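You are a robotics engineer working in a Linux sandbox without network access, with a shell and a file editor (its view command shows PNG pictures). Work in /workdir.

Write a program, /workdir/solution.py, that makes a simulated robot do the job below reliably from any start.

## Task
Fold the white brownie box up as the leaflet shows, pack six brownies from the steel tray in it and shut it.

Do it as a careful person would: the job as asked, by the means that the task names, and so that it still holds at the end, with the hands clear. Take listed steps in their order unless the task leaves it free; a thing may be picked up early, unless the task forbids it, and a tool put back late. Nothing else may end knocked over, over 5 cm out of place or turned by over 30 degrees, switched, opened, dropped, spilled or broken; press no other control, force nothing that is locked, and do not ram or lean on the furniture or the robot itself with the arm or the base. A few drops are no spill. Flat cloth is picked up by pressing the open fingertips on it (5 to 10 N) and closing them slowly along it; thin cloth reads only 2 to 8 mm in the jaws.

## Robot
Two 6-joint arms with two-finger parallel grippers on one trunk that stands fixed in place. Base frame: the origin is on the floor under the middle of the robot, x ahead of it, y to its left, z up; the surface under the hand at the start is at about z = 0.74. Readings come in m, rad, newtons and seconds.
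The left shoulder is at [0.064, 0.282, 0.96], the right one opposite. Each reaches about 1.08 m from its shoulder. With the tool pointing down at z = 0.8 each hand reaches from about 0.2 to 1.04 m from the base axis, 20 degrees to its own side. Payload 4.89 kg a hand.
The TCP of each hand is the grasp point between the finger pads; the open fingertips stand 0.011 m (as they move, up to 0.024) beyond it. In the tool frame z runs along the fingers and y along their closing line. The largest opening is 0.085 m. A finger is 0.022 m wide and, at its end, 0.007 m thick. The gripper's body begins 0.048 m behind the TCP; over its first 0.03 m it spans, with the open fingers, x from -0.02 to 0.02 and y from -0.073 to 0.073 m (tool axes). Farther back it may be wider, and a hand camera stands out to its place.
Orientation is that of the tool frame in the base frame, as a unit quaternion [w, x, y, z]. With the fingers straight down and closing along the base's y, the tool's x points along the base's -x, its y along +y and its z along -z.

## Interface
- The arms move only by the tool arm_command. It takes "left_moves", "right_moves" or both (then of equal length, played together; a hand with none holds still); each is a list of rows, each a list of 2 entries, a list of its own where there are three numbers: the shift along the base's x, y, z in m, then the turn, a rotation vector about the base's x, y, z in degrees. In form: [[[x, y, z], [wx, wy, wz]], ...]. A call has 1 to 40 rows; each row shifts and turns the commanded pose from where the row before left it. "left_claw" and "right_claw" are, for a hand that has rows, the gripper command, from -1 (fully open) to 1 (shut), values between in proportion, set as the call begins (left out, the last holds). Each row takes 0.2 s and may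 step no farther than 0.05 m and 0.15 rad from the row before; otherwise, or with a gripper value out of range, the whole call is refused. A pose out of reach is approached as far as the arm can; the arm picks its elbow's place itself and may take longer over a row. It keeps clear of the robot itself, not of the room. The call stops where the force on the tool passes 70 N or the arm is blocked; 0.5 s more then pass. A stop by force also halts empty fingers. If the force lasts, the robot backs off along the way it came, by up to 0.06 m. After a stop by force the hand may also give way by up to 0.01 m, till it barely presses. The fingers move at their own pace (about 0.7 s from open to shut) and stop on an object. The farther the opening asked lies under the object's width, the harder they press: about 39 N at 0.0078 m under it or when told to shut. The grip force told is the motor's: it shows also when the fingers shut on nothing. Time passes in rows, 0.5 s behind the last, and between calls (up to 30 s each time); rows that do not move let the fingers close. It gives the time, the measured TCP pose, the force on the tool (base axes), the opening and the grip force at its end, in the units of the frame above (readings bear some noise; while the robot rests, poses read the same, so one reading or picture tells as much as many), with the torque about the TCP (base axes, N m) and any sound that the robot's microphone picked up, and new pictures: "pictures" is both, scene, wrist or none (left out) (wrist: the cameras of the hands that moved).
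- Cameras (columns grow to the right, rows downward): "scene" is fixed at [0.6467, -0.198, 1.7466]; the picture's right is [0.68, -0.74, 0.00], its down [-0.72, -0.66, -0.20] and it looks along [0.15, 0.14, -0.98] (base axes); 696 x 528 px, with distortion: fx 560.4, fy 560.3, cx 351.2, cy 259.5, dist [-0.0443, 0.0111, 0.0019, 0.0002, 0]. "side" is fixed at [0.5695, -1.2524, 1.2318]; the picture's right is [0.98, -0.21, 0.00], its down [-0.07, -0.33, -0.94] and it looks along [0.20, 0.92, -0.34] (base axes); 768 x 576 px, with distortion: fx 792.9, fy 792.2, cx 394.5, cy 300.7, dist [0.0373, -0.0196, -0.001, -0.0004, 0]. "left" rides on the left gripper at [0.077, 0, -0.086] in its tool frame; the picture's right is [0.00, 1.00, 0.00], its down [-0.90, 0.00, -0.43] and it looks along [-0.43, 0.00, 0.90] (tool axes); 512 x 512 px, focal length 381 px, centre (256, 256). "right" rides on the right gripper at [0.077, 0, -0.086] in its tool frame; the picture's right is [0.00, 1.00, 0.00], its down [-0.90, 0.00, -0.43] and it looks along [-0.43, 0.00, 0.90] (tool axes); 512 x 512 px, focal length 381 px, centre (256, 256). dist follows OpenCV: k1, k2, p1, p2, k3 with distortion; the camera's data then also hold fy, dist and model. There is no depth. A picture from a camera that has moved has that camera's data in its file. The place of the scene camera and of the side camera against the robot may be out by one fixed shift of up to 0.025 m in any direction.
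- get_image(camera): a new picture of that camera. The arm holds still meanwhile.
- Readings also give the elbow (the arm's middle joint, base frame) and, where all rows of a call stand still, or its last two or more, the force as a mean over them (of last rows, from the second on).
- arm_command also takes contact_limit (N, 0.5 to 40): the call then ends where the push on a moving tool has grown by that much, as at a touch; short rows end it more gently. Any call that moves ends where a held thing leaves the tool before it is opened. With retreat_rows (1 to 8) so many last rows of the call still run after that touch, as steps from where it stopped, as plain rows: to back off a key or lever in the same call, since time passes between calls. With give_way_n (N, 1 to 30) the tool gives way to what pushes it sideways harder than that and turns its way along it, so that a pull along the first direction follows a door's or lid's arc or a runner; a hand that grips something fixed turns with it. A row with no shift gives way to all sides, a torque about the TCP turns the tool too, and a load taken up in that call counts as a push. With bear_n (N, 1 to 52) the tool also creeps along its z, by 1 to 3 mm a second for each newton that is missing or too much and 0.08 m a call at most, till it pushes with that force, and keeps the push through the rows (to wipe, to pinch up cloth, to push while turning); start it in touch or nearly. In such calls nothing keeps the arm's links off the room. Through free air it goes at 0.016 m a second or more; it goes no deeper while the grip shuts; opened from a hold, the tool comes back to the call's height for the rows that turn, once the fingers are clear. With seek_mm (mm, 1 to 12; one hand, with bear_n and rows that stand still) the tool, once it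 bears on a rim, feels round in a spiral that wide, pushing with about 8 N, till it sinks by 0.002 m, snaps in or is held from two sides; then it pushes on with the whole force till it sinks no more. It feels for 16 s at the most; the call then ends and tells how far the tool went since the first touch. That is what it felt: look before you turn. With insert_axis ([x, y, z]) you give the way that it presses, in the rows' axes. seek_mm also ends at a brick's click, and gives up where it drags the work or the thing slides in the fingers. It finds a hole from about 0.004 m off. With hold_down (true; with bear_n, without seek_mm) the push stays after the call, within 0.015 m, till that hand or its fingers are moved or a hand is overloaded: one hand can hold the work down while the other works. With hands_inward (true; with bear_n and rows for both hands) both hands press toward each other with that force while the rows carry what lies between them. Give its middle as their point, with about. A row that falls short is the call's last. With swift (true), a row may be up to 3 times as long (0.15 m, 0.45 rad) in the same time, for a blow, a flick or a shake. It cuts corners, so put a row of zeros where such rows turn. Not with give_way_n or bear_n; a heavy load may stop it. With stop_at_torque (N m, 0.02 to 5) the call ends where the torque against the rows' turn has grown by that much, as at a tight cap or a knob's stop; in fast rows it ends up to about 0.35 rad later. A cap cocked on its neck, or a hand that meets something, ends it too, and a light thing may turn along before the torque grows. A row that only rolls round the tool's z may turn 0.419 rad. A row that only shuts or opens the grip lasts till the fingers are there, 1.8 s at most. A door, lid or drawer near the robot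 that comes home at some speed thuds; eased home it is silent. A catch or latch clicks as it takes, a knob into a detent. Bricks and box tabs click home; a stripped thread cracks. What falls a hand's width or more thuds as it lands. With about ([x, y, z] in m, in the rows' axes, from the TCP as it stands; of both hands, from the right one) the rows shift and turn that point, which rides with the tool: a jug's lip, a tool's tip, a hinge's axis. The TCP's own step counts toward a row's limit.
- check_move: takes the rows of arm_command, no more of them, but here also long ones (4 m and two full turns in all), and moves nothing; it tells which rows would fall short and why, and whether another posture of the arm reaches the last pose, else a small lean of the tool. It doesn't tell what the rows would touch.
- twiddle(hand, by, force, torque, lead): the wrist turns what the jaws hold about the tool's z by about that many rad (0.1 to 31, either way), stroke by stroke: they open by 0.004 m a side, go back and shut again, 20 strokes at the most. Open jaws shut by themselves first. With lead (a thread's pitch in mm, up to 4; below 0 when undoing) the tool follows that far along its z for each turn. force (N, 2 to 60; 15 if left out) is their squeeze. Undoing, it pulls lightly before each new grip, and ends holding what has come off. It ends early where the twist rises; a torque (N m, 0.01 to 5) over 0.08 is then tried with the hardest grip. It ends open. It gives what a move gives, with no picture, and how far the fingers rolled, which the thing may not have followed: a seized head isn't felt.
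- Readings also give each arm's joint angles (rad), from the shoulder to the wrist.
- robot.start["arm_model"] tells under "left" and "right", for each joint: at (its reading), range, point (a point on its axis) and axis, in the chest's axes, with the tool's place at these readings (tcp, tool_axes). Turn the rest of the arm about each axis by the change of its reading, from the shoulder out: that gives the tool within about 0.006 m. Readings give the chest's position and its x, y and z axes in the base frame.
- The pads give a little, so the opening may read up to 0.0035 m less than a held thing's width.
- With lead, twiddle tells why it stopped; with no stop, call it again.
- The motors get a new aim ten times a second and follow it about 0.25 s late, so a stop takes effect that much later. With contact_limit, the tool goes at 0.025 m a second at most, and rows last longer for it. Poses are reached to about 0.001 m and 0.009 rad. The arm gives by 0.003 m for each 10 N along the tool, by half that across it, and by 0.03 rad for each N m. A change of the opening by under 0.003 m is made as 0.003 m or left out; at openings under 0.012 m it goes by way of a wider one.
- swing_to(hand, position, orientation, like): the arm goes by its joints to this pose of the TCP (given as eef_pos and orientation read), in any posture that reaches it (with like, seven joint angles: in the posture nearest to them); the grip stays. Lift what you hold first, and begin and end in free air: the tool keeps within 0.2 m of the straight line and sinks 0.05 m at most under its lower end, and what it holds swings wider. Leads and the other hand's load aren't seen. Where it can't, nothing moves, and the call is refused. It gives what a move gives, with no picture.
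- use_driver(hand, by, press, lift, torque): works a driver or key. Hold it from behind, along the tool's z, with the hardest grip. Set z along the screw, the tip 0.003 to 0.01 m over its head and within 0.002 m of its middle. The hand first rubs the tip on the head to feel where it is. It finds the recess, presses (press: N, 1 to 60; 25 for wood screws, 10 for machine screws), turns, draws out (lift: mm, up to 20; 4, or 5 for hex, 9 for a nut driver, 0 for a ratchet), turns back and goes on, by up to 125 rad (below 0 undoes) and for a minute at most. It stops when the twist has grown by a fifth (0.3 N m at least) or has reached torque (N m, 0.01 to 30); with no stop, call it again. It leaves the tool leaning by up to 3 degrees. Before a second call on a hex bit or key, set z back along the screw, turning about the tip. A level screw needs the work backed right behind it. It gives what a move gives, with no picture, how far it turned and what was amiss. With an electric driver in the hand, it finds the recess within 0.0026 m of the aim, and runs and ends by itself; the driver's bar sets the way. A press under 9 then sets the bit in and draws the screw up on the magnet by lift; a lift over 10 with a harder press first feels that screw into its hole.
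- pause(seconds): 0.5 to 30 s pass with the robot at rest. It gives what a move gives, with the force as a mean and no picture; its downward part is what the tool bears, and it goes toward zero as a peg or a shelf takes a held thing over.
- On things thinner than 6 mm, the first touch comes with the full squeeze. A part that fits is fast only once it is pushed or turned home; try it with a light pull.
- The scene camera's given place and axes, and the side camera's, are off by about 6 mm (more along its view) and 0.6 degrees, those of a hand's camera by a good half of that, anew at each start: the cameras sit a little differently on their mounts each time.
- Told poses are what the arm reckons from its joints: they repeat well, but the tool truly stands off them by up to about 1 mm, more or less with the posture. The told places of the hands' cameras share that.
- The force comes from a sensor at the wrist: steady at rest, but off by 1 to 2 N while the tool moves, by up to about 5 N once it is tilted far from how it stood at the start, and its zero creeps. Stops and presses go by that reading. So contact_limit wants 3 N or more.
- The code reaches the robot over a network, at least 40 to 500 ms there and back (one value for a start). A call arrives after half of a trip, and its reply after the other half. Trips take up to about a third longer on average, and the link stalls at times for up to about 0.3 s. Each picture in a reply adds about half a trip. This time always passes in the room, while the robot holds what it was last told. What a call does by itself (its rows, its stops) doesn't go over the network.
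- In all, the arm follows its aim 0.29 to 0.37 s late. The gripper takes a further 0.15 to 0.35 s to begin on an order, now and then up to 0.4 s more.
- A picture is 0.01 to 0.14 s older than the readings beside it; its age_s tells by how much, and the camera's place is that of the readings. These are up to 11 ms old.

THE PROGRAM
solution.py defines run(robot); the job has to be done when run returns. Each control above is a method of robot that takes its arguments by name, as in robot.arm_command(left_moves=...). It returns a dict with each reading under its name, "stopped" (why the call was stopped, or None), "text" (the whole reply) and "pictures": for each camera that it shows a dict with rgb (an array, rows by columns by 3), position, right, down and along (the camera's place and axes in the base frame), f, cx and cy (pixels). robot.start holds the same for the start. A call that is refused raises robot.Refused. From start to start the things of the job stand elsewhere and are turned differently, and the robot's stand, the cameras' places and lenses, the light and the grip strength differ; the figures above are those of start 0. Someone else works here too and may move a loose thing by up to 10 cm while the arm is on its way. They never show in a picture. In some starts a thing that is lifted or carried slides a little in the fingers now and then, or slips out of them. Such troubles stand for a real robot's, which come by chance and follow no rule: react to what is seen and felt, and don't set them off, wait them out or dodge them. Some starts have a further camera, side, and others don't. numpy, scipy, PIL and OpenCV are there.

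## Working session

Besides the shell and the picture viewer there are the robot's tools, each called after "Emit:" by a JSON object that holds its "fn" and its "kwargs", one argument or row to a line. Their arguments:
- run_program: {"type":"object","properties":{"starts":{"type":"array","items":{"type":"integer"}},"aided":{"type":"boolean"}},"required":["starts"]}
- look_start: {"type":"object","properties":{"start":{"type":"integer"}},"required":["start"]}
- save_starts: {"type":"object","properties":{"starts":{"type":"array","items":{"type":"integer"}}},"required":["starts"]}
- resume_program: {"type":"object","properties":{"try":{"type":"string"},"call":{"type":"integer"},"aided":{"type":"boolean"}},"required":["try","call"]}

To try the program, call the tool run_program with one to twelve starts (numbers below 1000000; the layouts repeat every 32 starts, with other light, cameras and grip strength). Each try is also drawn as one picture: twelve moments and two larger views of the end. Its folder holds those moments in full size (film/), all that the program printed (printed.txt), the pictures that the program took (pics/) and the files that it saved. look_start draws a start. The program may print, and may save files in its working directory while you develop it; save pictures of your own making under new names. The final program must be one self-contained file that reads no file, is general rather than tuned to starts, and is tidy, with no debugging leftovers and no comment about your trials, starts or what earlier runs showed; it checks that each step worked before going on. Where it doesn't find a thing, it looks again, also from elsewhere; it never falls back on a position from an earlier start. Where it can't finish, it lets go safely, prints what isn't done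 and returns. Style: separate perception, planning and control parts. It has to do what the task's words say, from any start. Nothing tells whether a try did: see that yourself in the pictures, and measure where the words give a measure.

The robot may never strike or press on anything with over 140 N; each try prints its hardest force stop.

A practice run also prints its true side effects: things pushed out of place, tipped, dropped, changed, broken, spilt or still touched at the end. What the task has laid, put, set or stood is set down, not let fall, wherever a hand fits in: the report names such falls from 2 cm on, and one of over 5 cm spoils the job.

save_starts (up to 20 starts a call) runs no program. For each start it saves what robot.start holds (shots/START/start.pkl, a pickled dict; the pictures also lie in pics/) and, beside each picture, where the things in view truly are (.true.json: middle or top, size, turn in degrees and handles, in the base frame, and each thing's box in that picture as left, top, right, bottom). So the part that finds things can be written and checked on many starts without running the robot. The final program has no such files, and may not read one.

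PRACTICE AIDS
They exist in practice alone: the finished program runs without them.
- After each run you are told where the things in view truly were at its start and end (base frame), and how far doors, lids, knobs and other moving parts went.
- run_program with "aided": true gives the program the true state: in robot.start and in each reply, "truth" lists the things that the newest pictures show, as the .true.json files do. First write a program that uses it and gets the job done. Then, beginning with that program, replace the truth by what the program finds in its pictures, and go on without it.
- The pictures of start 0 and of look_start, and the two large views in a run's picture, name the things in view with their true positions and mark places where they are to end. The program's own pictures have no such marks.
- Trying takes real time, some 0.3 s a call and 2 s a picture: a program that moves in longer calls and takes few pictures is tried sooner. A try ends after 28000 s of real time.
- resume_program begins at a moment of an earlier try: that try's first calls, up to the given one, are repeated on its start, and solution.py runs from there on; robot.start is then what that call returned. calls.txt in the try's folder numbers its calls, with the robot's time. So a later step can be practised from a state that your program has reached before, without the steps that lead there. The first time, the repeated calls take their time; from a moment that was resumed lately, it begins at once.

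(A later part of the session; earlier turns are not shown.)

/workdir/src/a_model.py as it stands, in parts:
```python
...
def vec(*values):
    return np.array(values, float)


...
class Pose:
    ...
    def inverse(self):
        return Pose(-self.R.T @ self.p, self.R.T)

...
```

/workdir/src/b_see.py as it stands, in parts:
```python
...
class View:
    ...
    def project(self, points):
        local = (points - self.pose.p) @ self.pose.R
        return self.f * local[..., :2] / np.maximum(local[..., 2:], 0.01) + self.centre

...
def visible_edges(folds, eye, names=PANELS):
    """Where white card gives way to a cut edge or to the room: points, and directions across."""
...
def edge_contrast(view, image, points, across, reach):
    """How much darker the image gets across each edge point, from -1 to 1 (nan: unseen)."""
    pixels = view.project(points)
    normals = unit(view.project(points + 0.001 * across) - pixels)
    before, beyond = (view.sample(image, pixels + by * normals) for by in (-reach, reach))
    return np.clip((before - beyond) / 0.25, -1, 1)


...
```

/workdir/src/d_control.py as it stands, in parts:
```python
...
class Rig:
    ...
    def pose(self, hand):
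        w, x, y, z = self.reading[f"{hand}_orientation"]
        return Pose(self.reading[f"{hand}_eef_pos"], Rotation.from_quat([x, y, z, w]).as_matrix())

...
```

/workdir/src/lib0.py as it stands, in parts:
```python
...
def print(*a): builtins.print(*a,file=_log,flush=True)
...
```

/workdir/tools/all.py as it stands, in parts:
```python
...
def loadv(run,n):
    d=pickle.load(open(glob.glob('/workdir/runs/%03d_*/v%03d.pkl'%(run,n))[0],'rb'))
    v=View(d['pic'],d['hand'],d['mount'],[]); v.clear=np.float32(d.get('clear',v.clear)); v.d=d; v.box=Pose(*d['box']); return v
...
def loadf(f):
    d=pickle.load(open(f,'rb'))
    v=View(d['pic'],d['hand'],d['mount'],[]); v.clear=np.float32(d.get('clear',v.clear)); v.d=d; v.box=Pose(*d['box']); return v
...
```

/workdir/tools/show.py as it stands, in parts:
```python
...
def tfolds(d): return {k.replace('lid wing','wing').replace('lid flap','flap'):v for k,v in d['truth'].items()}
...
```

```bash
cd /workdir && cat src/e_job.py
```

```text
# ======================================================================================
# The job
# ======================================================================================

TRIES = 3
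SETTING_TIME = 4         # seconds for which a crease is held so that it sets
SIDES = [f"{side} side" for side in SIGN]
LID_PARTS = ["near wing", "far wing", "flap"]
FOLD_RANGES = {"side": (0, 120), "ear": (-60, 130), "wall": (0, 70), "wing": (0, 120), "flap": (0, 110)}


class Job:
    def __init__(self, robot):
        self.rig = Rig(robot)
        self.box = Pose.flat(0.8, -0.15, TABLE_HEIGHT, 0)
        self.folds = {}
        self.table_edge = self.tray = None

    # ---- moves in the box frame ----

    def go(self, speed=FAST, openings=(), left=None, right=None, **options):
        paths = {hand: [self.box @ pose for pose in path]
                 for hand, path in zip(HANDS, (left, right)) if path}
        return self.rig.move(paths, speed, openings, **options)

    def here(self, hand):
        return self.box.inverse() @ self.rig.aim[hand]

    def hop(self, hand, goal, height):
        """A path up to this height of the TCP, across, and down to the goal."""
        return [pose.shifted(max(0, height - pose.p[2]) * Z) for pose in (self.here(hand), goal)] + [goal]

    def within_reach(self, hand, choices):
        """The first of these paths that the hand can follow."""
        for path in choices:
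            if self.rig.reaches(hand, [self.box @ pose for pose in path]):
                return path
        raise Failure(f"the work is out of the {hand} hand's reach")

    def left_over(self, u, v, least_lean=30):
        """The left hand standing on the card here, leaned out of the right one's way."""
        poses = (standing(u, v, CARD, axes(toward - 90, lean, toward))
                 for lean in range(least_lean, 46, 5) for toward in (105, 120, 135))
        return self.within_reach("left", ([pose, pose.shifted(0.07 * Z)] for pose in poses))[0]

    def pin(self, hand, pose, height, gap=0.004, force=30):
        """Pins the box to the table with the shut fingers at this pose, unless they do already."""
        if hand in self.rig.pressing and np.linalg.norm(self.here(hand).p - pose.p) < 0.015:
            return
        self.go(openings={hand: 0}, **{hand: self.hop(hand, pose.shifted((gap + 0.012) * Z), height)})
        self.go(SLOW, **{hand: [pose.shifted(gap * Z)]})
        self.rig.press_down(hand, force)

    def park_left(self):
        self.go(left=self.hop("left", Pose(vec(0, 0.34, 0.22), axes()), 0.14))

    # ---- looking and checking ----

    def relocate(self, view, span=0.016, yaw_span=4, loose=()):
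        """Finds the box in a view by the panels whose place is known; False if it isn't there."""
        unknown = ["floor"] + [name for other in loose for name in carried_by(other)]
        box, model = self.box, (self.folds, [name for name in PANELS if name not in unknown])
        if span > 0.016:
            box = search_box(view, box, *model, span, yaw_span, 0.01)
        fits = [fit_box([view], guess, *model) for guess in (box, search_box(view, box, *model, 0.016, 4, 0.004))]
        matches = [box_match(view, fit, *model) for fit in fits]
        if max(matches) < 0.5:
            return False
        self.box = fits[np.argmax(matches)]
        return True

    def look_from(self, hand, target, distance):
        """A view of this point, with the hand upright if the arm is long enough for that."""
        poses = ([viewpoint(target, distance, axes(-self.box.yaw, lean, 150 - self.box.yaw))]
                 for lean in (0, 10, 20, 30))
        self.go(openings={hand: MAX_OPENING}, **{hand: self.within_reach(hand, poses)})
        return self.rig.look(hand)

    def locate(self, loose=(), v=-0.08):
        """Looks at the box from above and finds it anew by all but the loose panels."""
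        self.go(right=self.hop("right", self.here("right"), 0.095 if self.folds else 0.04)[:1])
        for distance, shift in ((0.4, 0), (0.47, 0.05), (0.47, -0.05)):
            view = self.look_from("right", (v + shift) * V, distance)
            if self.relocate(view, loose=loose) or self.relocate(view, 0.15, 40, loose):
                return view
        raise Failure("the box is lost from sight")

    def measure(self, loose):
        """Finds the box, and from two sides the folds of the loose panels."""
        v = -0.2 if "back wall" in loose else -0.08
        views = [self.locate(loose, v), self.look_from("right", vec(0.11, v, 0), 0.36)]
        for name in loose:
            names = [name, "lid"] if name == "back wall" else [name]
            low, high = FOLD_RANGES[name.split()[-1]]
            self.folds[name] = measure_fold(views, self.box, self.folds, name, low, high, names)

    def fold(self, names, least, action, loose=()):
        """Works on each of these panels till it is seen to rest at the least angle or more."""
        for attempt in range(TRIES + 1):
            slack = [name for name in names if self.folds.get(name, 0) < least]
            if not slack:
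                return
            if attempt == TRIES:
                raise Failure(f"the {slack[0]} does not stay folded")
            if attempt: note("RETRY", slack)  #DEV
            try:
                for name in slack:
                    action(name)
            except Blocked:
                self.rig.let_go()
            self.measure([*loose, *names])

    def find_blank(self):
        view, guess = self.rig.view("right", self.rig.reading), self.box
        for x, y in ((0, 0), (0, 0.15), (0, -0.2), (-0.15, 0), (0.1, 0)):
            if self.relocate(view, 0.24, 60):
                return view
            self.box = guess.shifted(vec(x, y, 0))
            self.go(right=[viewpoint(vec(0, -0.06, 0), 0.44, axes())])
            view = self.rig.look("right")
        raise Failure("the flat box is not in sight")

    def find_tray(self):
        """Gives the places of the brownies on the tray."""
        aim = guess = self.box.p + vec(-0.02, 0.33, 0)
        for x, y in ((-0.12, 0.05), (0.1, 0.05), (0, 0.15), (0, -0.08), (0, 0)):
            self.rig.move({"left": [viewpoint(aim, 0.38, axes())]})
            found = find_brownies(self.rig.look("left"), self.box.p[2] + TRAY_FLOOR, aim, 0.25)
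            if len(found) >= BROWNIE_COUNT:
                return found
            aim = np.mean([place.p for place in found], 0) if found else guess + vec(x, y, 0)
            aim = aim + vec(0.02, 0.1 * y, 0)
        raise Failure("the tray with the brownies is not in sight")

    # ---- steps ----

    def survey(self):
        """Finds blank, tray and table edge, and from the blank how the right camera sits."""
        rig = self.rig
        views = [self.find_blank()]
        for spin, x in ((80, -0.1), (-80, -0.1), (-80, -0.2), (-80, -0.28)):
            aim = self.box.p + vec(x, -0.08, 0)
            rig.move({"right": [viewpoint(aim, 0.34, axes(spin))]})
            before = self.box
            views.append(rig.look("right"))
            if not self.relocate(views[-1]):
                self.relocate(views[-1], 0.13, 35)
            if np.linalg.norm(self.box.p - before.p) > 0.025:
                views = views[-1:]
            if len(views) > 2:
                self.box = fit_box(views, self.box, {}, PANELS, rig.mounts, (16, 10, 5, 3, 2))
                edges = [find_table_edge(view, self.box) for view in views[-2:]]
                if any(edges):
                    self.table_edge = np.mean([edge for edge in edges if edge])
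                    break
        else:
            raise Failure("the edge of the table is not in sight")
        self.go(right=[viewpoint(vec(0, -0.22, 0), 0.34, axes(-self.box.yaw))])
        views.append(self.look_from("left", 0.11 * V, 0.28))
        self.box = fit_box(views, self.box, {}, PANELS, rig.mounts, (16, 10, 5, 3, 2))
        self.tray = tray_corners(self.find_tray())

    def drag(self, shift):
        """Slides the box by this shift (base frame) with the fingertips pressed on its floor."""
        grips = (standing(0.01, -0.065, CARD, axes(-self.box.yaw, lean, 200)) for lean in (0, 15, 30))
        above, grip = self.within_reach("right", ([g.shifted(0.04 * Z), g] for g in grips))
        self.go(openings={"right": 0}, right=self.hop("right", grip.shifted(0.016 * Z), above.p[2]))
        self.go(SLOW, right=[grip.shifted(0.002 * Z)])
        self.rig.command({"right": [STILL] * 2}, {}, bear_n=14)
        self.rig.move({"right": [self.rig.aim["right"].shifted(DRAG_SLIP * shift)]}, STEADY, bear_n=14)
        self.box = self.box.shifted(shift)
        self.locate()

    def square_up(self):
        push, swing = squaring_push(self.box.yaw)
        self.go(openings={"right": 0}, right=self.hop("right", push[0].shifted(0.012 * Z), 0.07))
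        self.go(SLOW, right=push[:1])
        self.go(SLOW, right=push, contact_limit=8)
        self.box = self.box @ swing
        self.locate()

    def slide_to_edge(self):
        goal = work_place(self.box, self.table_edge, self.tray)
        # It needs room to turn, both from the tray and from the edge.
        room = abs(sin(self.box.yaw)) * vec(0.1, -0.04, 0)
        self.drag(goal.p + room + 0.01 * U - self.box.p)
        for _ in range(9):
            shift = goal.p - self.box.p
            if abs(self.box.yaw) > 2:
                self.square_up()
            elif abs(shift[0]) > 0.004 or not -0.008 < shift[1] < 0.025:
                self.drag(shift)
            else:
                return
        raise Failure("the flat box could not be slid to the table's edge")

    def lift_far_side(self, name):
        """The left hand tips the blank over the table's edge, so that the right gets under it."""
        if name in self.folds:
            self.park_left()
            self.slide_to_edge()
        lifts = (far_side_lift(*lean) for lean in ((30, 0), (30, 42), (25, 42), (20, 45), (15, 45)))
        above, beside, ramp, *arc = self.within_reach("right", lifts)
        tipper = self.left_over(-0.115, 0.06)
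        self.go(openings={"left": 0, "right": 0}, right=[above, beside.shifted(0.02 * Z)],
                left=self.hop("left", tipper.shifted(0.015 * Z), 0.08))
        self.go(SLOW, left=[tipper.shifted(vec(0.006, 0, -0.015))], right=[beside])
        self.go(SLOW, left=[self.here("left"), tipper.shifted(vec(0.008, 0, 0.005))], right=[ramp])
        self.box = self.box @ Pose(-TIPPING_SLIDE * U)
        self.pin("left", self.left_over(0, 0.055), 0.06, gap=0.012)
        self.go(STEADY, right=arc)

    def lift_near_side(self, name):
        self.pin("left", self.left_over(0, 0.055), 0.1)
        arc = side_arc(name, -10, 105, 33)
        self.go(openings={"right": 0}, right=self.hop("right", arc[0].shifted(0.04 * Z - 0.02 * U), 0.11))
        self.go(STEADY, right=[arc[0].shifted(-0.02 * U)] + arc + side_arc(name, 105, 50))

    def crease_side(self, name):
        self.pin("left", self.left_over(0, 0.055), 0.1)
        arc, outward = side_arc(name, 45, 140), side_of(name) * U
        self.go(openings={"right": 0}, right=self.hop("right", arc[0].shifted(0.012 * outward), 0.1))
        self.go(STEADY, right=arc)
        self.go(SLOW, right=side_arc(name, 140, 166))
        self.rig.wait(SETTING_TIME)
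        self.go(STEADY, right=side_arc(name, 166, 80))

    def raise_sides(self):
        self.fold(["far side"], 35, self.lift_far_side)
        self.fold(["near side"], 35, self.lift_near_side, ["far side"])
        self.fold(SIDES, 88, self.crease_side)

    def twist_ear(self, name):
        self.pin("left", self.left_over(0.005, 0.188, 40), 0.05)
        twist = ear_twist(name, self.folds.get(name, -40), 153)
        self.go(openings={"right": 0.035}, right=self.hop("right", twist[0].shifted(0.04 * Z), 0.1))
        self.go(STEADY, right=twist[:1])
        self.rig.grip("right", FORK)
        self.go(STEADY, right=twist)
        self.rig.wait(SETTING_TIME)
        self.go(STEADY, right=ear_twist(name, 153, 92))
        self.rig.grip("right", 0.02)
        self.go(STEADY, right=[self.here("right").shifted(0.045 * Z)])

    def fold_ears(self):
        for place in ("back", "front"):
            self.fold([f"{side} {place} ear" for side in SIGN], 74, self.twist_ear, SIDES)

    def raise_front_wall(self):
        self.pin("right", standing(0.005, -0.06, CARD, axes(0, 30, -90)), 0.1)
        edge_u = self.table_edge - (self.box @ (0.2 * V))[0]
        arc = front_wall_arc(edge_u, 30)
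        self.go(left=self.hop("left", arc[0].shifted(0.025 * V + 0.03 * Z), 0.05))
        self.go(SLOW, left=[arc[0].shifted(0.025 * V)])
        self.go(STEADY, left=arc)
        roll = [roll_over(over, STRADDLE)[0] for over in steps(15, 95)]
        self.go(STEADY, {"left": STRADDLE}, left=roll[:1] * 3)
        self.go(SLOW, left=roll)
        for over in (110, 125, 140):
            pose, opening = roll_over(over)
            self.go(SLOW, {"left": opening}, left=[pose] * 2)
        self.go(SLOW, {"left": WALL_PINCH}, left=[wall_pinch()])
        if not self.rig.holds("left") or self.rig.opening("left") > WALL_PINCH + 0.005:
            raise Failure("the inner wall does not roll over")

    def lock_front_wall(self):
        """Squeezes the inner wall to the front wall and presses its tabs into the floor's slots."""
        self.go(STEADY, right=[self.here("right").shifted(0.02 * Z)])
        self.rig.grip("left", 0.006)
        self.box = self.box @ Pose(-0.012 * V)
        self.rig.grip("left", WALL_PINCH)
        self.go(STEADY, left=self.hop("left", self.here("left"), 0.1)[:1])
        self.go(left=[self.left_over(0, 0.2).shifted(0.08 * Z)])
        self.folds.update(rolled(180))
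        self.folds.update({name: 90 for name in (*SIDES, "near front ear", "far front ear")})
        for u, force in ((0, 30), (0.045, 40), (-0.02, 48)):
            self.locate()
            self.pin("right", standing(u, WALL_V - 0.005, WALL_HEIGHT + CARD, axes()), 0.1, force=force)
            self.go(STEADY, right=[self.here("right").shifted(0.03 * Z)])
            if self.rig.clicks >= 2:
                return
        if not self.rig.clicks:
            raise Failure("the tabs of the inner wall do not click home")

    def lift_back_wall(self, name):
        arc = back_wall_arc(-4, 104)
        beside = arc[0].shifted(-0.03 * V)
        self.go(openings={"right": 0}, right=self.hop("right", beside.shifted(0.06 * Z), 0.11))
        self.pin("left", self.left_over(0.02, -0.035), 0.1, force=38)
        self.go(STEADY, right=[beside] + arc + back_wall_arc(104, 24))
        self.go(right=[self.here("right").shifted(-0.07 * V - 0.02 * U)])

    def raise_back_wall(self):
        self.fold(["back wall"], 20, self.lift_back_wall)

    def twist(self, name):
        """Takes a wing or the flap between the fingers and turns it over and part way back."""
        self.pin("left", self.left_over(0.02, -0.035), 0.1, force=38)
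        path = twist_path(name, self.folds)
        self.go(openings={"right": 0.05}, right=self.hop("right", drawn_back(path[0], 0.06), 0.2))
        self.go(STEADY, right=path[:1])
        self.rig.grip("right", FORK)
        self.go(STEADY, right=path)
        self.rig.grip("right", 0.016)
        self.go(STEADY, right=[drawn_back(self.here("right"), 0.06)])

    def bend_lid_parts(self):
        self.fold(LID_PARTS, 42, self.twist, ["back wall"])

    def crease_wing(self, name):
        self.pin("left", self.left_over(0.02, -0.035), 0.1, force=38)
        crease = wing_crease(name, self.folds["back wall"])
        self.go(openings={"right": 0}, right=self.hop("right", crease[0].shifted(side_of(name) * 0.01 * U), 0.18))
        self.go(STEADY, right=crease)
        self.go(STEADY, right=[wing_push(name, 0, angle) for angle in steps(178, 70)])
        self.folds["back wall"] = 0

    def crease_wings(self):
        self.fold(["far wing", "near wing"], 85, self.crease_wing, ["back wall", "flap"])

    def slide_to_tray(self):
        self.park_left()
        goal = vec(self.table_edge + 0.1, self.tray[:, 1].min() - 0.155, self.box.p[2])
        for _ in range(TRIES):
            self.drag(goal - self.box.p)
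            if np.linalg.norm(goal - self.box.p) < 0.02:
                return
        raise Failure("the box could not be slid next to the tray")

    def look_at_brownies(self):
        """The brownies in and round the box (box frame), from as many places as it takes."""
        found = []
        for u, v in ((0.07, 0.12), (0.15, 0.23), (0, 0), (0, 0.25), (0.15, 0.05)):
            view = self.look_from("left", vec(u, v, 0), 0.42)
            self.relocate(view)
            for place in find_brownies(view, self.box.p[2] + TRAY_FLOOR, self.box @ vec(u, v, 0), 0.25):
                place = self.box.inverse() @ place
                if all(np.linalg.norm(place.p - other.p) > 0.025 for other in found):
                    found.append(place)
            if len(found) >= BROWNIE_COUNT:
                break
        return found

    def plan_transfer(self, brownie, others):
        return self.within_reach("left", ([take, leave, take.shifted(0.07 * Z), leave.shifted(0.07 * Z)]
                                          for take, leave in transfers(brownie, others)))

    def transfer(self, brownie, others):
        rig = self.rig
        self.go(left=self.plan_transfer(brownie, others)[2:3])
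        near = find_brownies(rig.look("left"), self.box.p[2] + TRAY_FLOOR, self.box @ brownie.p, 0.07)
        near = [self.box.inverse() @ place for place in near]
        near = [place for place in near if np.linalg.norm(place.p - brownie.p) < 0.008]
        if not near:
            return
        take, leave, over_take, over_leave = self.plan_transfer(near[0], others)
        rig.grip("left", BROWNIE_FREE)
        self.go(STEADY, left=[take.shifted(0.022 * Z)])
        if self.go(SLOW, left=[take], contact_limit=4):
            return self.go(left=[over_take])
        rig.grip("left", BROWNIE_HELD)
        self.go(STEADY, left=[over_take], carrying=True)
        if rig.holds("left"):
            gate = over_leave.shifted(vec(-leave.p[0], 0.06 - leave.p[1], 0))
            self.go(left=[gate, over_leave], carrying=True)
        if rig.holds("left"):
            self.go(STEADY, left=[leave.shifted(0.006 * Z), leave.shifted(0.002 * Z), leave], carrying=True)
        rig.grip("left", BROWNIE_FREE)
        self.go(left=self.hop("left", self.here("left"), 0.1)[:1])

    def pack(self):
        self.go(openings={"right": MAX_OPENING}, right=[viewpoint(vec(0, -0.1, 0), 0.44, axes(0, 20, -90))])
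        for _ in range(2 * BROWNIE_COUNT):
            brownies = self.look_at_brownies()
            loose = [brownie for brownie in brownies if not is_packed(brownie)]
            if len(brownies) - len(loose) == BROWNIE_COUNT:
                return
            if loose:
                brownie = min(loose, key=lambda place: np.linalg.norm(place.p))
                self.transfer(brownie, [other for other in brownies if other is not brownie])
        raise Failure("not all brownies are in the box")

    def lift_lid(self):
        self.park_left()
        self.locate()
        flap = self.folds["flap"]
        stop = against("front wall", self.folds, (0, WALL_V + 0.03), FRONT, (0, -FINGER_END, 0))
        lift = [flap_lift(flap, wall) for wall in steps(0, 102, 6)]
        self.go(openings={"right": 0, "left": 0}, right=self.hop("right", lift[0].shifted(-0.03 * V + 0.015 * Z), 0.1),
                left=self.hop("left", stop.shifted(0.015 * V), 0.12))
        self.go(STEADY, left=[stop], right=[lift[0].shifted(-0.02 * V)] + lift)
        self.go(STEADY, right=lift[:1:-1])
        self.go(STEADY, right=[self.here("right").shifted(-0.04 * V)])

    def lower_lid(self):
        push = [lid_push(angle) for angle in steps(8, 138, 5)]
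        self.go(STEADY, right=[push[0].shifted(-0.05 * V)] + push[:17])
        self.go(SLOW, right=push[17:])
        self.rig.grip("right", CLASP)
        self.go(SLOW, right=[lid_clasp(angle) for angle in (56, 60, 66)])

    def tuck_flap(self):
        self.go(STEADY, left=[self.here("left").shifted(0.05 * V + 0.01 * Z)])
        self.go(STEADY, left=self.hop("left", flap_tuck(62, 40), 0.17))
        self.go(SLOW, left=[flap_tuck(66, flap) for flap in steps(60, 112)])
        for lid in (72, 76, 80):
            self.go(SLOW, left=[flap_tuck(lid, 112)], right=[lid_clasp(lid)])
        self.go(SLOW, left=[self.here("left").shifted(0.015 * V + 0.003 * Z)])

    def press_lid(self):
        top = standing(0, 0.06, WALL_HEIGHT + CARD, FRONT)
        self.go(STEADY, left=self.hop("left", top.shifted(0.03 * Z), 0.13))
        self.go(SLOW, left=[top.shifted(-0.002 * Z)])
        self.rig.wait(SETTING_TIME)
        self.go(STEADY, right=[drawn_back(self.here("right"), 0.08)])
        self.park_left()
        self.folds.update({"back wall": 90, "lid": 90, "flap": 90})
        self.go(openings={"right": MAX_OPENING}, right=self.hop("right", viewpoint(0.04 * Z, 0.32, axes(0, 25, 180)), 0.2))
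        self.rig.wait(SETTING_TIME)
        view = self.rig.look("right")
        self.folds["lid"] = measure_fold(view, self.box, self.folds, "lid", 30, 95, ["lid"])

    STEPS = (survey, slide_to_edge, raise_sides, fold_ears, raise_front_wall, lock_front_wall,
             raise_back_wall, bend_lid_parts, crease_wings, slide_to_tray, pack, lift_lid, lower_lid, tuck_flap, press_lid)


def run(robot):
    job = Job(robot)
    for step in Job.STEPS:
        step(job)
```

```bash
cd /workdir; cat tools/show.py tools/all.py tools/t_fold.py tools/ed.py tools/build.py tools/s.sh tools/q.sh tools/mock.py; ls runs | tail -20
```

```text
# show.py RUN size n... : views with the true model drawn
exec(open('/workdir/tools/all.py').read())
def tfolds(d): return {k.replace('lid wing','wing').replace('lid flap','flap'):v for k,v in d['truth'].items()}
def tbox(d): b=d['tbox']; return Pose.flat(*b['centre'][:2],0.74,b['yaw']+180)
if __name__=='__main__':
    ims=[]; size=int(sys.argv[2])
    for n in sys.argv[3:]:
        v=loadv(int(sys.argv[1]),int(n.rstrip('er')))
        im=draw(v,v.box,v.d['folds']) if 'e' in n else v.rgb[:,:,::-1] if 'r' in n else draw(v,tbox(v.d),tfolds(v.d))
        ims.append(cv2.resize(im,(size,size),interpolation=cv2.INTER_AREA)[::-1,::-1])
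    cv2.imwrite('/workdir/view/a.png',np.hstack(ims))
import sys,pickle,json,time,glob
exec(''.join(open(f'/workdir/src/{n}.py').read() for n in ('a_model','b_see','c_plan','d_control','e_job')))
np.set_printoptions(precision=4,suppress=True,linewidth=200)
def loadv(run,n):
    d=pickle.load(open(glob.glob('/workdir/runs/%03d_*/v%03d.pkl'%(run,n))[0],'rb'))
    v=View(d['pic'],d['hand'],d['mount'],[]); v.clear=np.float32(d.get('clear',v.clear)); v.d=d; v.box=Pose(*d['box']); return v
def views(run): return sorted(int(f[-7:-4]) for f in glob.glob('/workdir/runs/%03d_*/v*.pkl'%run))
def draw(view,box,folds,k=2):
    im=cv2.resize(view.rgb[:,:,::-1],None,fx=k,fy=k,interpolation=cv2.INTER_CUBIC)
    P,A=visible_edges(folds,box.inverse()@view.pose.p)
    c=edge_contrast(view,view.blue,box@P,A@box.R.T,2)
    for p,x in zip(view.project(box@P),c):
        if np.isfinite(x): cv2.circle(im,tuple(np.round((p+.5)*k-.5).astype(int).tolist()),1,(0,200,0) if x>0.4 else (0,0,255),-1)
    return im
def loadf(f):
    d=pickle.load(open(f,'rb'))
    v=View(d['pic'],d['hand'],d['mount'],[]); v.clear=np.float32(d.get('clear',v.clear)); v.d=d; v.box=Pose(*d['box']); return v
self_score=[0]
exec(open('/workdir/tools/show.py').read().split("if __name__")[0])
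RANGE={'near side':(0,120),'far side':(0,120),'near wing':(0,120),'far wing':(0,120),'flap':(0,110),'back wall':(0,70),'near back ear':(0,140),'far front ear':(0,140)}
def drops(view,box,folds,name,a,names,reach):
    P,A=visible_edges({**folds,name:a},box.inverse()@view.pose.p,names); P=box@P; A=A@box.R.T
    px=view.project(P); n=unit(view.project(P+.001*A)-px)
    W=np.ascontiguousarray(view.log[...,2]-view.log[...,0]); return [view.sample(I,px-r*n)-view.sample(I,px+r*n) for r in reach for I in (view.blue,W)]
if sys.argv[1]=='make':
    out=[]
    for f in sorted(sum((glob.glob('/workdir/runs/%s*/v*.pkl'%r) for r in sys.argv[2:]),[])):
        v=loadf(f); folds=tfolds(v.d)
        if v.hand!='right' or not v.d['tbox'] or folds.get('far side',0)<20: continue
        box=fit_box([v],tbox(v.d),folds)
        if box_match(v,box,folds,PANELS)<0.55: continue
        late=folds.get('inner wall',0)>60
        for name,(lo,hi) in RANGE.items():
            if name not in folds or late!=(name in('near wing','far wing','flap','back wall','front wall')) or not lo-2<=folds[name]<=hi: continue
            if name in('near wing','far wing','flap') and (box.inverse()@v.pose.p)[1]>-0.15: continue
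            As=np.arange(lo,hi+1,1.5); out.append((f[14:],name,folds[name],As,[drops(v,box,folds,name,a,[name] if 'side' in name else carried_by(name),(1.1,1.5)) for a in As]))
    pickle.dump(out,open('/tmp/folds.pkl','wb'))
out=pickle.load(open('/tmp/folds.pkl','rb'))
for k in (0,2):
  for w,clip in ((0,.8),(1,.8),(1,1.5),(2,1),(2,2),(4,2),(4,3)):
    bad=[];add=10
    for f,name,t,As,D in out:
        s=[np.nansum(np.clip((d[k]+w*d[k+1])/clip,-1,1))/(np.isfinite(d[k]).sum()+add) for d in D]; a=As[np.argmax(s)]
        if abs(a-t)>3.5: bad.append('%s:%.0f/%.0f(%.2f)'%(''.join(w[0] for w in name.split()),a,t,max(s)))
    print(k,w,clip,len(bad),'of',len(out),' '.join(bad)[:230])
import re
def sub(f,a,b,n=1):
    p='/workdir/src/'+f+'.py'; s=open(p).read()
    assert a in s,('missing',a); assert n!=1 or s.count(a)==1,('many',a)
    open(p,'w').write(s.replace(a,b))
def put(f,code,after=None):
    """replace (or insert after `after`) each function/method in code"""
    p='/workdir/src/'+f+'.py'; s=open(p).read()
    code=code.strip('\n'); ind=re.match(' *',code).group()
    gap='\n\n' if ind else '\n\n\n'
    for part in re.split(r'\n+(?=%sdef )'%ind,code):
        name=re.match(r' *def (\w+)',part).group(1)
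        def span(name):
            m=re.search(r'^%sdef %s\(.*\n(?:(?:%s +.*)?\n)*'%(ind,name,ind),s,re.M)
            return m and (m.start(),m.start()+len(m.group().rstrip('\n')))
        sp=span(name)
        if sp: s=s[:sp[0]]+part+s[sp[1]:]
        else:
            e=span(after)[1]; s=s[:e]+gap+part+s[e:]
        after=name
    open(p,'w').write(s)
def drop(f,name,ind=''):
    p='/workdir/src/'+f+'.py'; s=open(p).read()
    m=re.search(r'^%sdef %s\(.*\n(?:(?:%s +.*)?\n)*'%(ind,name,ind),s,re.M)
    open(p,'w').write(s[:m.start()]+s[m.end():])
import sys,pickle,glob
# build.py final | build.py dev [from=RUN:step] [first=step] [last=step]
src=''.join(open(f'/workdir/src/{n}.py').read().rstrip('\n')+'\n\n\n' for n in ('a_model','b_see','c_plan','d_control','e_job')).rstrip('\n')+'\n'
o=dict(a.split('=') for a in sys.argv[2:])
if sys.argv[1]=='dev':
    r=None
    if 'from' in o:
        n,s=o['from'].split(':'); d=glob.glob('/workdir/runs/%03d_start%s'%(int(n.split('_')[0]),(n.split('_')+['*'])[1]))[0]; r=(d.split('/')[-1],s)
        print('resume',r[0],'call',pickle.load(open(f'{d}/state_{s}.pkl','rb'))['n'])
    if 'x' in o: src+='\n\n'+open('/workdir/src/x.py').read()+'\nJob.STEPS=Job.STEPS[:0]+(trial,)\n'
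    src+='\nRESUME, FIRST, LAST = %r, %r, %r\n'%(r,o.get('first'),o.get('last'))+open('/workdir/src/z_dev.py').read()
else:
    src=''.join(l for l in src.splitlines(True) if not l.rstrip().endswith('#DEV'))
open('/workdir/solution.py','w').write(src); compile(src,'s','exec')
#!/bin/bash
# s.sh [run] : short summary
n=${1:-$(ls /workdir/runs | tail -1 | cut -d_ -f1)}
for d in /workdir/runs/${n}_*; do echo "$(basename $d) $(grep '^==' $d/log.txt | tail -1)"; grep '   fold' $d/log.txt | sed -E 's/   fold (.)[a-z]* ?(.?)[a-z]* ?([a-z]?)[a-z]* (-?[0-9]+) \(0?(.*)\) true (-?[0-9]*).*/\1\2\3 \4\/\6(\5)/' | tr '\n' ' '; echo; grep -E "stopped|reach|thud|Failure|Blocked|Error|RETRY" $d/log.txt | grep -v "held thing" | cut -c1-${2:-200}; cat $d/printed.txt | head -5; tail -1 $d/log.txt | tr -d "',"; done; date
#!/bin/bash
# q.sh run[_start] from-step [lines] [width]: log without the looking
r=${1%%_*}; s=${1#*_}; [ "$s" == "$1" ] && s='*'
sed -n "/== $2/,\$p" /workdir/runs/$(printf %03d $((10#$r)))_start$s/log.txt | grep -v "   match\|   fold\|look_from\| locate " | head -${3:-40} | cut -c1-${4:-150} | sed 's/ w0.0//g; s/(-0 /(0 /g; s/ -0\b/ 0/g'
# kinematic smoke test of solution.py with stubbed perception: mock.py [layouts]
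import sys,pickle,os,ast,builtins,symtable
src=open('/workdir/solution.py').read(); os.makedirs('/tmp/m',exist_ok=True); os.chdir('/tmp/m')
import re as _re
src=_re.sub(r'RESUME, FIRST, LAST = .*','RESUME = FIRST = LAST = None',src)
G={}; exec(compile(src,'solution.py','exec'),G)
def walk(t):
    for s in t.get_symbols():
        if s.is_global() and s.is_referenced() and s.get_name() not in G and t.get_name()!='top' and not hasattr(builtins,s.get_name()): print('UNDEFINED',s.get_name(),'in',t.get_name())
    for c in t.get_children(): walk(c)
walk(symtable.symtable(src,'s','exec'))
np,Pose,Rotation=G['np'],G['Pose'],G['Rotation']
L=pickle.load(open('/workdir/tools/layouts.pkl','rb'))
class Robot:
    class Refused(Exception): pass
    def __init__(s,n):
        s.start=pickle.load(open(f'/workdir/shots/{n}/start.pkl','rb')); s.start['text']=''; s.r=dict(s.start); s.r.pop('truth',0); s.t=0; s.calls=0
        s.arms={h:G['Arm'](s.start,h) for h in G['HANDS']}; s.least={}
    def arm_command(s,**k):
        r=s.r=dict(s.r,stopped=None,text=''); s.calls+=1
        for h in G['HANDS']:
            if h+'_moves' not in k: continue
            assert 1<=len(k[h+'_moves'])<=40
            w,x,y,z=r[h+'_orientation']; R=Rotation.from_quat([x,y,z,w]); p=np.array(r[h+'_eef_pos'])
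            for a,b in k[h+'_moves']:
                assert np.linalg.norm(a)<=.05 and np.linalg.norm(b)<=8.59,(a,b)
                p=p+a; R=Rotation.from_rotvec(b,degrees=True)*R
                sp=round(1000*s.arms[h].spare(Pose(p,R.as_matrix())))
                if sp<10:
                    f=sys._getframe()
                    while not(isinstance(f.f_locals.get('self'),G['Job']) and f.f_code.co_name not in('go','pin')): f=f.f_back
                    key=h[0]+':'+f.f_code.co_name; s.least[key]=min(sp,s.least.get(key,99))
            x,y,z,w=R.as_quat(); r[h+'_orientation']=[w,x,y,z]; r[h+'_eef_pos']=p
            if h+'_claw' in k: r[h+'_grip_width']=(1-k[h+'_claw'])*.0425
            r[h+'_grasp_force']=2*(0.03<r[h+'_grip_width']<.04); r[h+'_wrist_force']=[0,0,k.get('bear_n',0)]
            if 'bear_n' in k: r['text']='heard: click, click'
            n=len(k[h+'_moves'])
            if h=='left' and h+'_claw' in k and p[2]<.78:
                if abs(r[h+'_grip_width']-G['BROWNIE_HELD'])<1e-5: s.held=min(range(6),key=lambda i:np.linalg.norm(s.br[i].p-p))
                elif getattr(s,'held',None) is not None: s.br[s.held]=Pose.flat(*(p+R.apply([0,0,.023]))[:2],.744,0); s.held=None
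        s.t+=.2*n+.7; r['t']=s.t; return r
    def get_image(s,**k): s.calls+=1; return s.r
    def pause(s,seconds): s.t+=seconds; s.calls+=1; return s.r
    def check_move(s,**k): return dict(s.r,text='')
for n in [int(a) for a in sys.argv[1:]] or [8]:
    l=L[n]; rb=Robot(n); rb.br=[Pose.flat(x,y,.744,a) for x,y,a in l['br']]; seen={}
    def relocate(self,*a,**k):
        if self.tray is None: self.box=Pose.flat(*l['box'][0],l['box'][1])
        return True
    def measure(view,box,folds,name,*a):
        f=sys._getframe(); st=[]
        while f: st.append(f.f_code.co_name); least=f.f_locals.get('least') if f.f_code.co_name=='fold' else locals().get('least'); f=f.f_back
        if name=='back wall': return 90 if a[1]>80 else 28 if {'raise_back_wall','bend_lid_parts'}&set(st) else 0
        return 55 if name=='flap' or (least or 99)<60 else 90
    G['Job'].relocate=relocate; G.update(fit_box=lambda v,b,*a,**k:b,find_table_edge=lambda *a:l['edge'],measure_fold=measure,box_match=lambda *a:.9,
        find_brownies=lambda v,z,c,span=.2:[] if 'check_shut' in [f.function for f in __import__('inspect').stack(0)] else list(rb.br))
    G['run'](rb); print(n,'t%.0f'%rb.t,' '.join('%s%+d'%x for x in rb.least.items()),end='; ')
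if '_log' in G:
    t=open('log.txt').read().split('\n'); print('\n'+'\n'.join(x[:170] for x in t if x.startswith(('  File','Traceback')) or 'Error' in x or 'Failure' in x or 'RETRY' in x))
036_start19
037_start19
038_start26
038_start3
038_start30
038_start8
039_start26
040_start1
040_start21
040_start26
040_start3
040_start30
040_start8
041_start21
041_start26
041_start3
041_start8
042_start3
043_start3
044_start3
```

View /workdir/view/a.png

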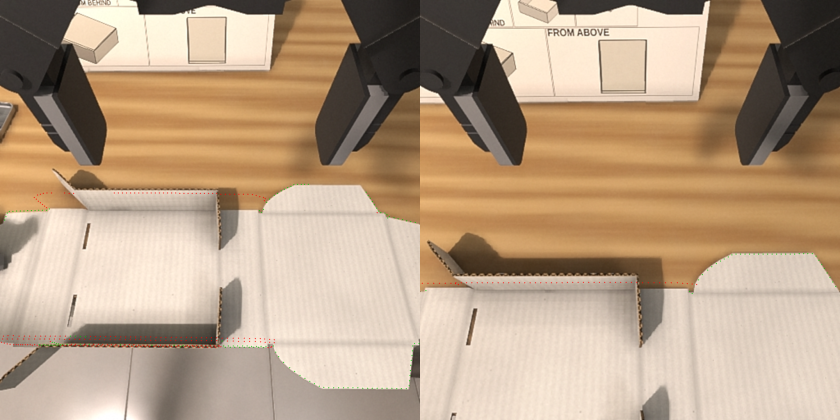

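```bash
cd /workdir && cat > /tmp/t1.py <<'E'
exec(open('/workdir/tools/show.py').read().split("if __name__")[0])
vs=[loadv(44,94),loadv(44,96)]
v=vs[1]; box=v.box; folds=dict(v.d['folds']); print(folds, tfolds(v.d))
for w in vs: print(box.inverse()@w.pose.p)
for name,rng in (('near side',range(78,98,2)),):
  for a in rng:
    o=[]
    for w in vs:
        P,A=visible_edges({**folds,name:a},box.inverse()@w.pose.p,[name])
        c=edge_contrast(w,w.pallor,box@P,A@box.R.T,1.5); o.append('%d %d %.2f'%(len(c),np.isfinite(c).sum(),np.nansum(c)))
    print(name,a,o)
w=vs[0]
p=w.project(box@vec(-0.0865-0.003,0,0.052)); print(p)
x,y=np.round(p).astype(int)
print(w.rgb[y-7:y+8,x-10:x+10].mean(1).round())
cv2.imwrite('view/a.png',cv2.resize(w.rgb[y-25:y+25,x-100:x+100,::-1],None,fx=5,fy=5,interpolation=cv2.INTER_CUBIC))
E
python3 /tmp/t1.py
```

```text
{'far side': np.float64(92.7), 'near side': np.float64(94.0)} {'near wing': -0.0, 'near back ear': 86.5, 'lid': -0.0, 'back wall': -0.5, 'near side': 87.8, 'flap': 0.0, 'far wing': 0.0, 'far back ear': 87.0, 'near front ear': -43.0, 'far side': 87.0, 'front wall': 0.1, 'wall top': -0.0, 'inner wall': 0.0, 'far front ear': -42.7}
[-0.1026 -0.0817  0.3888]
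[ 0.0175 -0.0801  0.3503]
near side 78 ['35 35 -0.01', '35 0 0.00']
near side 80 ['35 35 -0.31', '35 0 0.00']
near side 82 ['35 35 -0.58', '35 0 0.00']
near side 84 ['36 36 -10.42', '35 0 0.00']
near side 86 ['35 35 -13.01', '35 0 0.00']
near side 88 ['90 90 -25.74', '35 0 0.00']
near side 90 ['87 87 -21.61', '36 0 0.00']
near side 92 ['119 119 -18.93', '36 0 0.00']
near side 94 ['114 114 -27.14', '35 0 0.00']
near side 96 ['111 111 -21.81', '35 0 0.00']
[353.2471  87.9138]
[[189. 172. 160.]
 [189. 172. 160.]
 [189. 172. 160.]
 [189. 172. 160.]
 [189. 172. 159.]
 [192. 174. 161.]
 [196. 176. 160.]
 [160. 136. 114.]
 [120.  92.  64.]
 [137. 104.  71.]
 [185. 154. 121.]
 [122. 100.  77.]
 [ 69.  58.  44.]
 [ 70.  63.  53.]
 [ 70.  64.  55.]]
```

View /workdir/view/a.png

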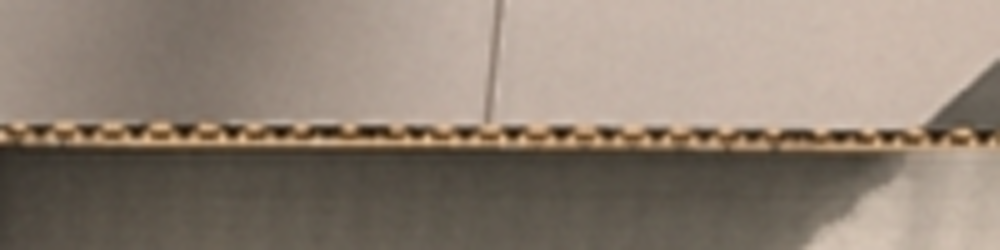

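```bash
cd /workdir && cat > /tmp/t2.py <<'E'
exec(open('/workdir/tools/show.py').read().split("if __name__")[0])
import os
ims=[]
fs=['runs/044_start3/v094.pkl']
for r in ('041_start21','041_start8','040_start30','040_start1','041_start26'):
    g=sorted(glob.glob('runs/%s/v*.pkl'%r)); fs.append(g[-2])
for f in fs:
    v=loadf(f); e=np.sqrt(np.maximum(cv2.cornerMinEigenVal(np.ascontiguousarray(v.log[...,0]),3),0))
    print(f,np.percentile(e,[50,90,99,99.8]))
    ims.append(np.vstack([v.rgb[:300,:,::-1],cv2.cvtColor(np.uint8(np.clip(e[:300]/0.08,0,1)*255),cv2.COLOR_GRAY2BGR)]))
cv2.imwrite('view/a.png',cv2.resize(np.vstack([np.hstack(ims[:3]),np.hstack(ims[3:])]),None,fx=.75,fy=.75,interpolation=cv2.INTER_AREA))
E
python3 /tmp/t2.py
```

```text
Traceback (most recent call last):
  File "/tmp/t2.py", line 6, in <module>
    g=sorted(glob.glob('runs/%s/v*.pkl'%r)); fs.append(g[-2])
                                                       ~^^^^
IndexError: list index out of range
```

View /workdir/view/a.png

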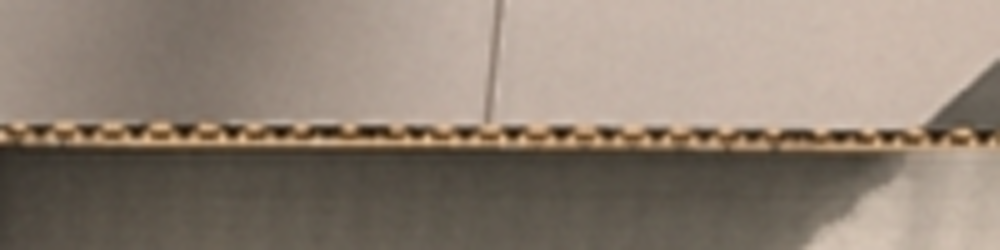

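```bash
cd /workdir && for d in runs/03[0-9]_* runs/04*; do echo -n "$(basename $d):$(ls $d/v*.pkl 2>/dev/null | wc -l) "; done; sed -i "s/'040_start30','040_start1'/'038_start30','036_start19'/" /tmp/t2.py; python3 /tmp/t2.py
```

```text
030_start19:2 031_start19:3 032_start19:2 033_start19:2 034_start19:1 035_start19:7 036_start19:29 037_start19:3 038_start26:15 038_start3:5 038_start30:15 038_start8:14 039_start26:0 040_start1:1 040_start21:1 040_start26:1 040_start3:1 040_start30:1 040_start8:1 041_start21:17 041_start26:17 041_start3:9 041_start8:17 042_start3:12 043_start3:10 044_start3:27 runs/044_start3/v094.pkl [0.0046 0.0144 0.103  0.1892]
runs/041_start21/v096.pkl [0.0055 0.0149 0.0476 0.1044]
runs/041_start8/v096.pkl [0.0048 0.0125 0.0551 0.1432]
runs/038_start30/v110.pkl [0.005  0.0156 0.0682 0.1399]
runs/036_start19/v324.pkl [0.0062 0.0198 0.094  0.1626]
runs/041_start26/v095.pkl [0.0046 0.0127 0.0588 0.1535]
```

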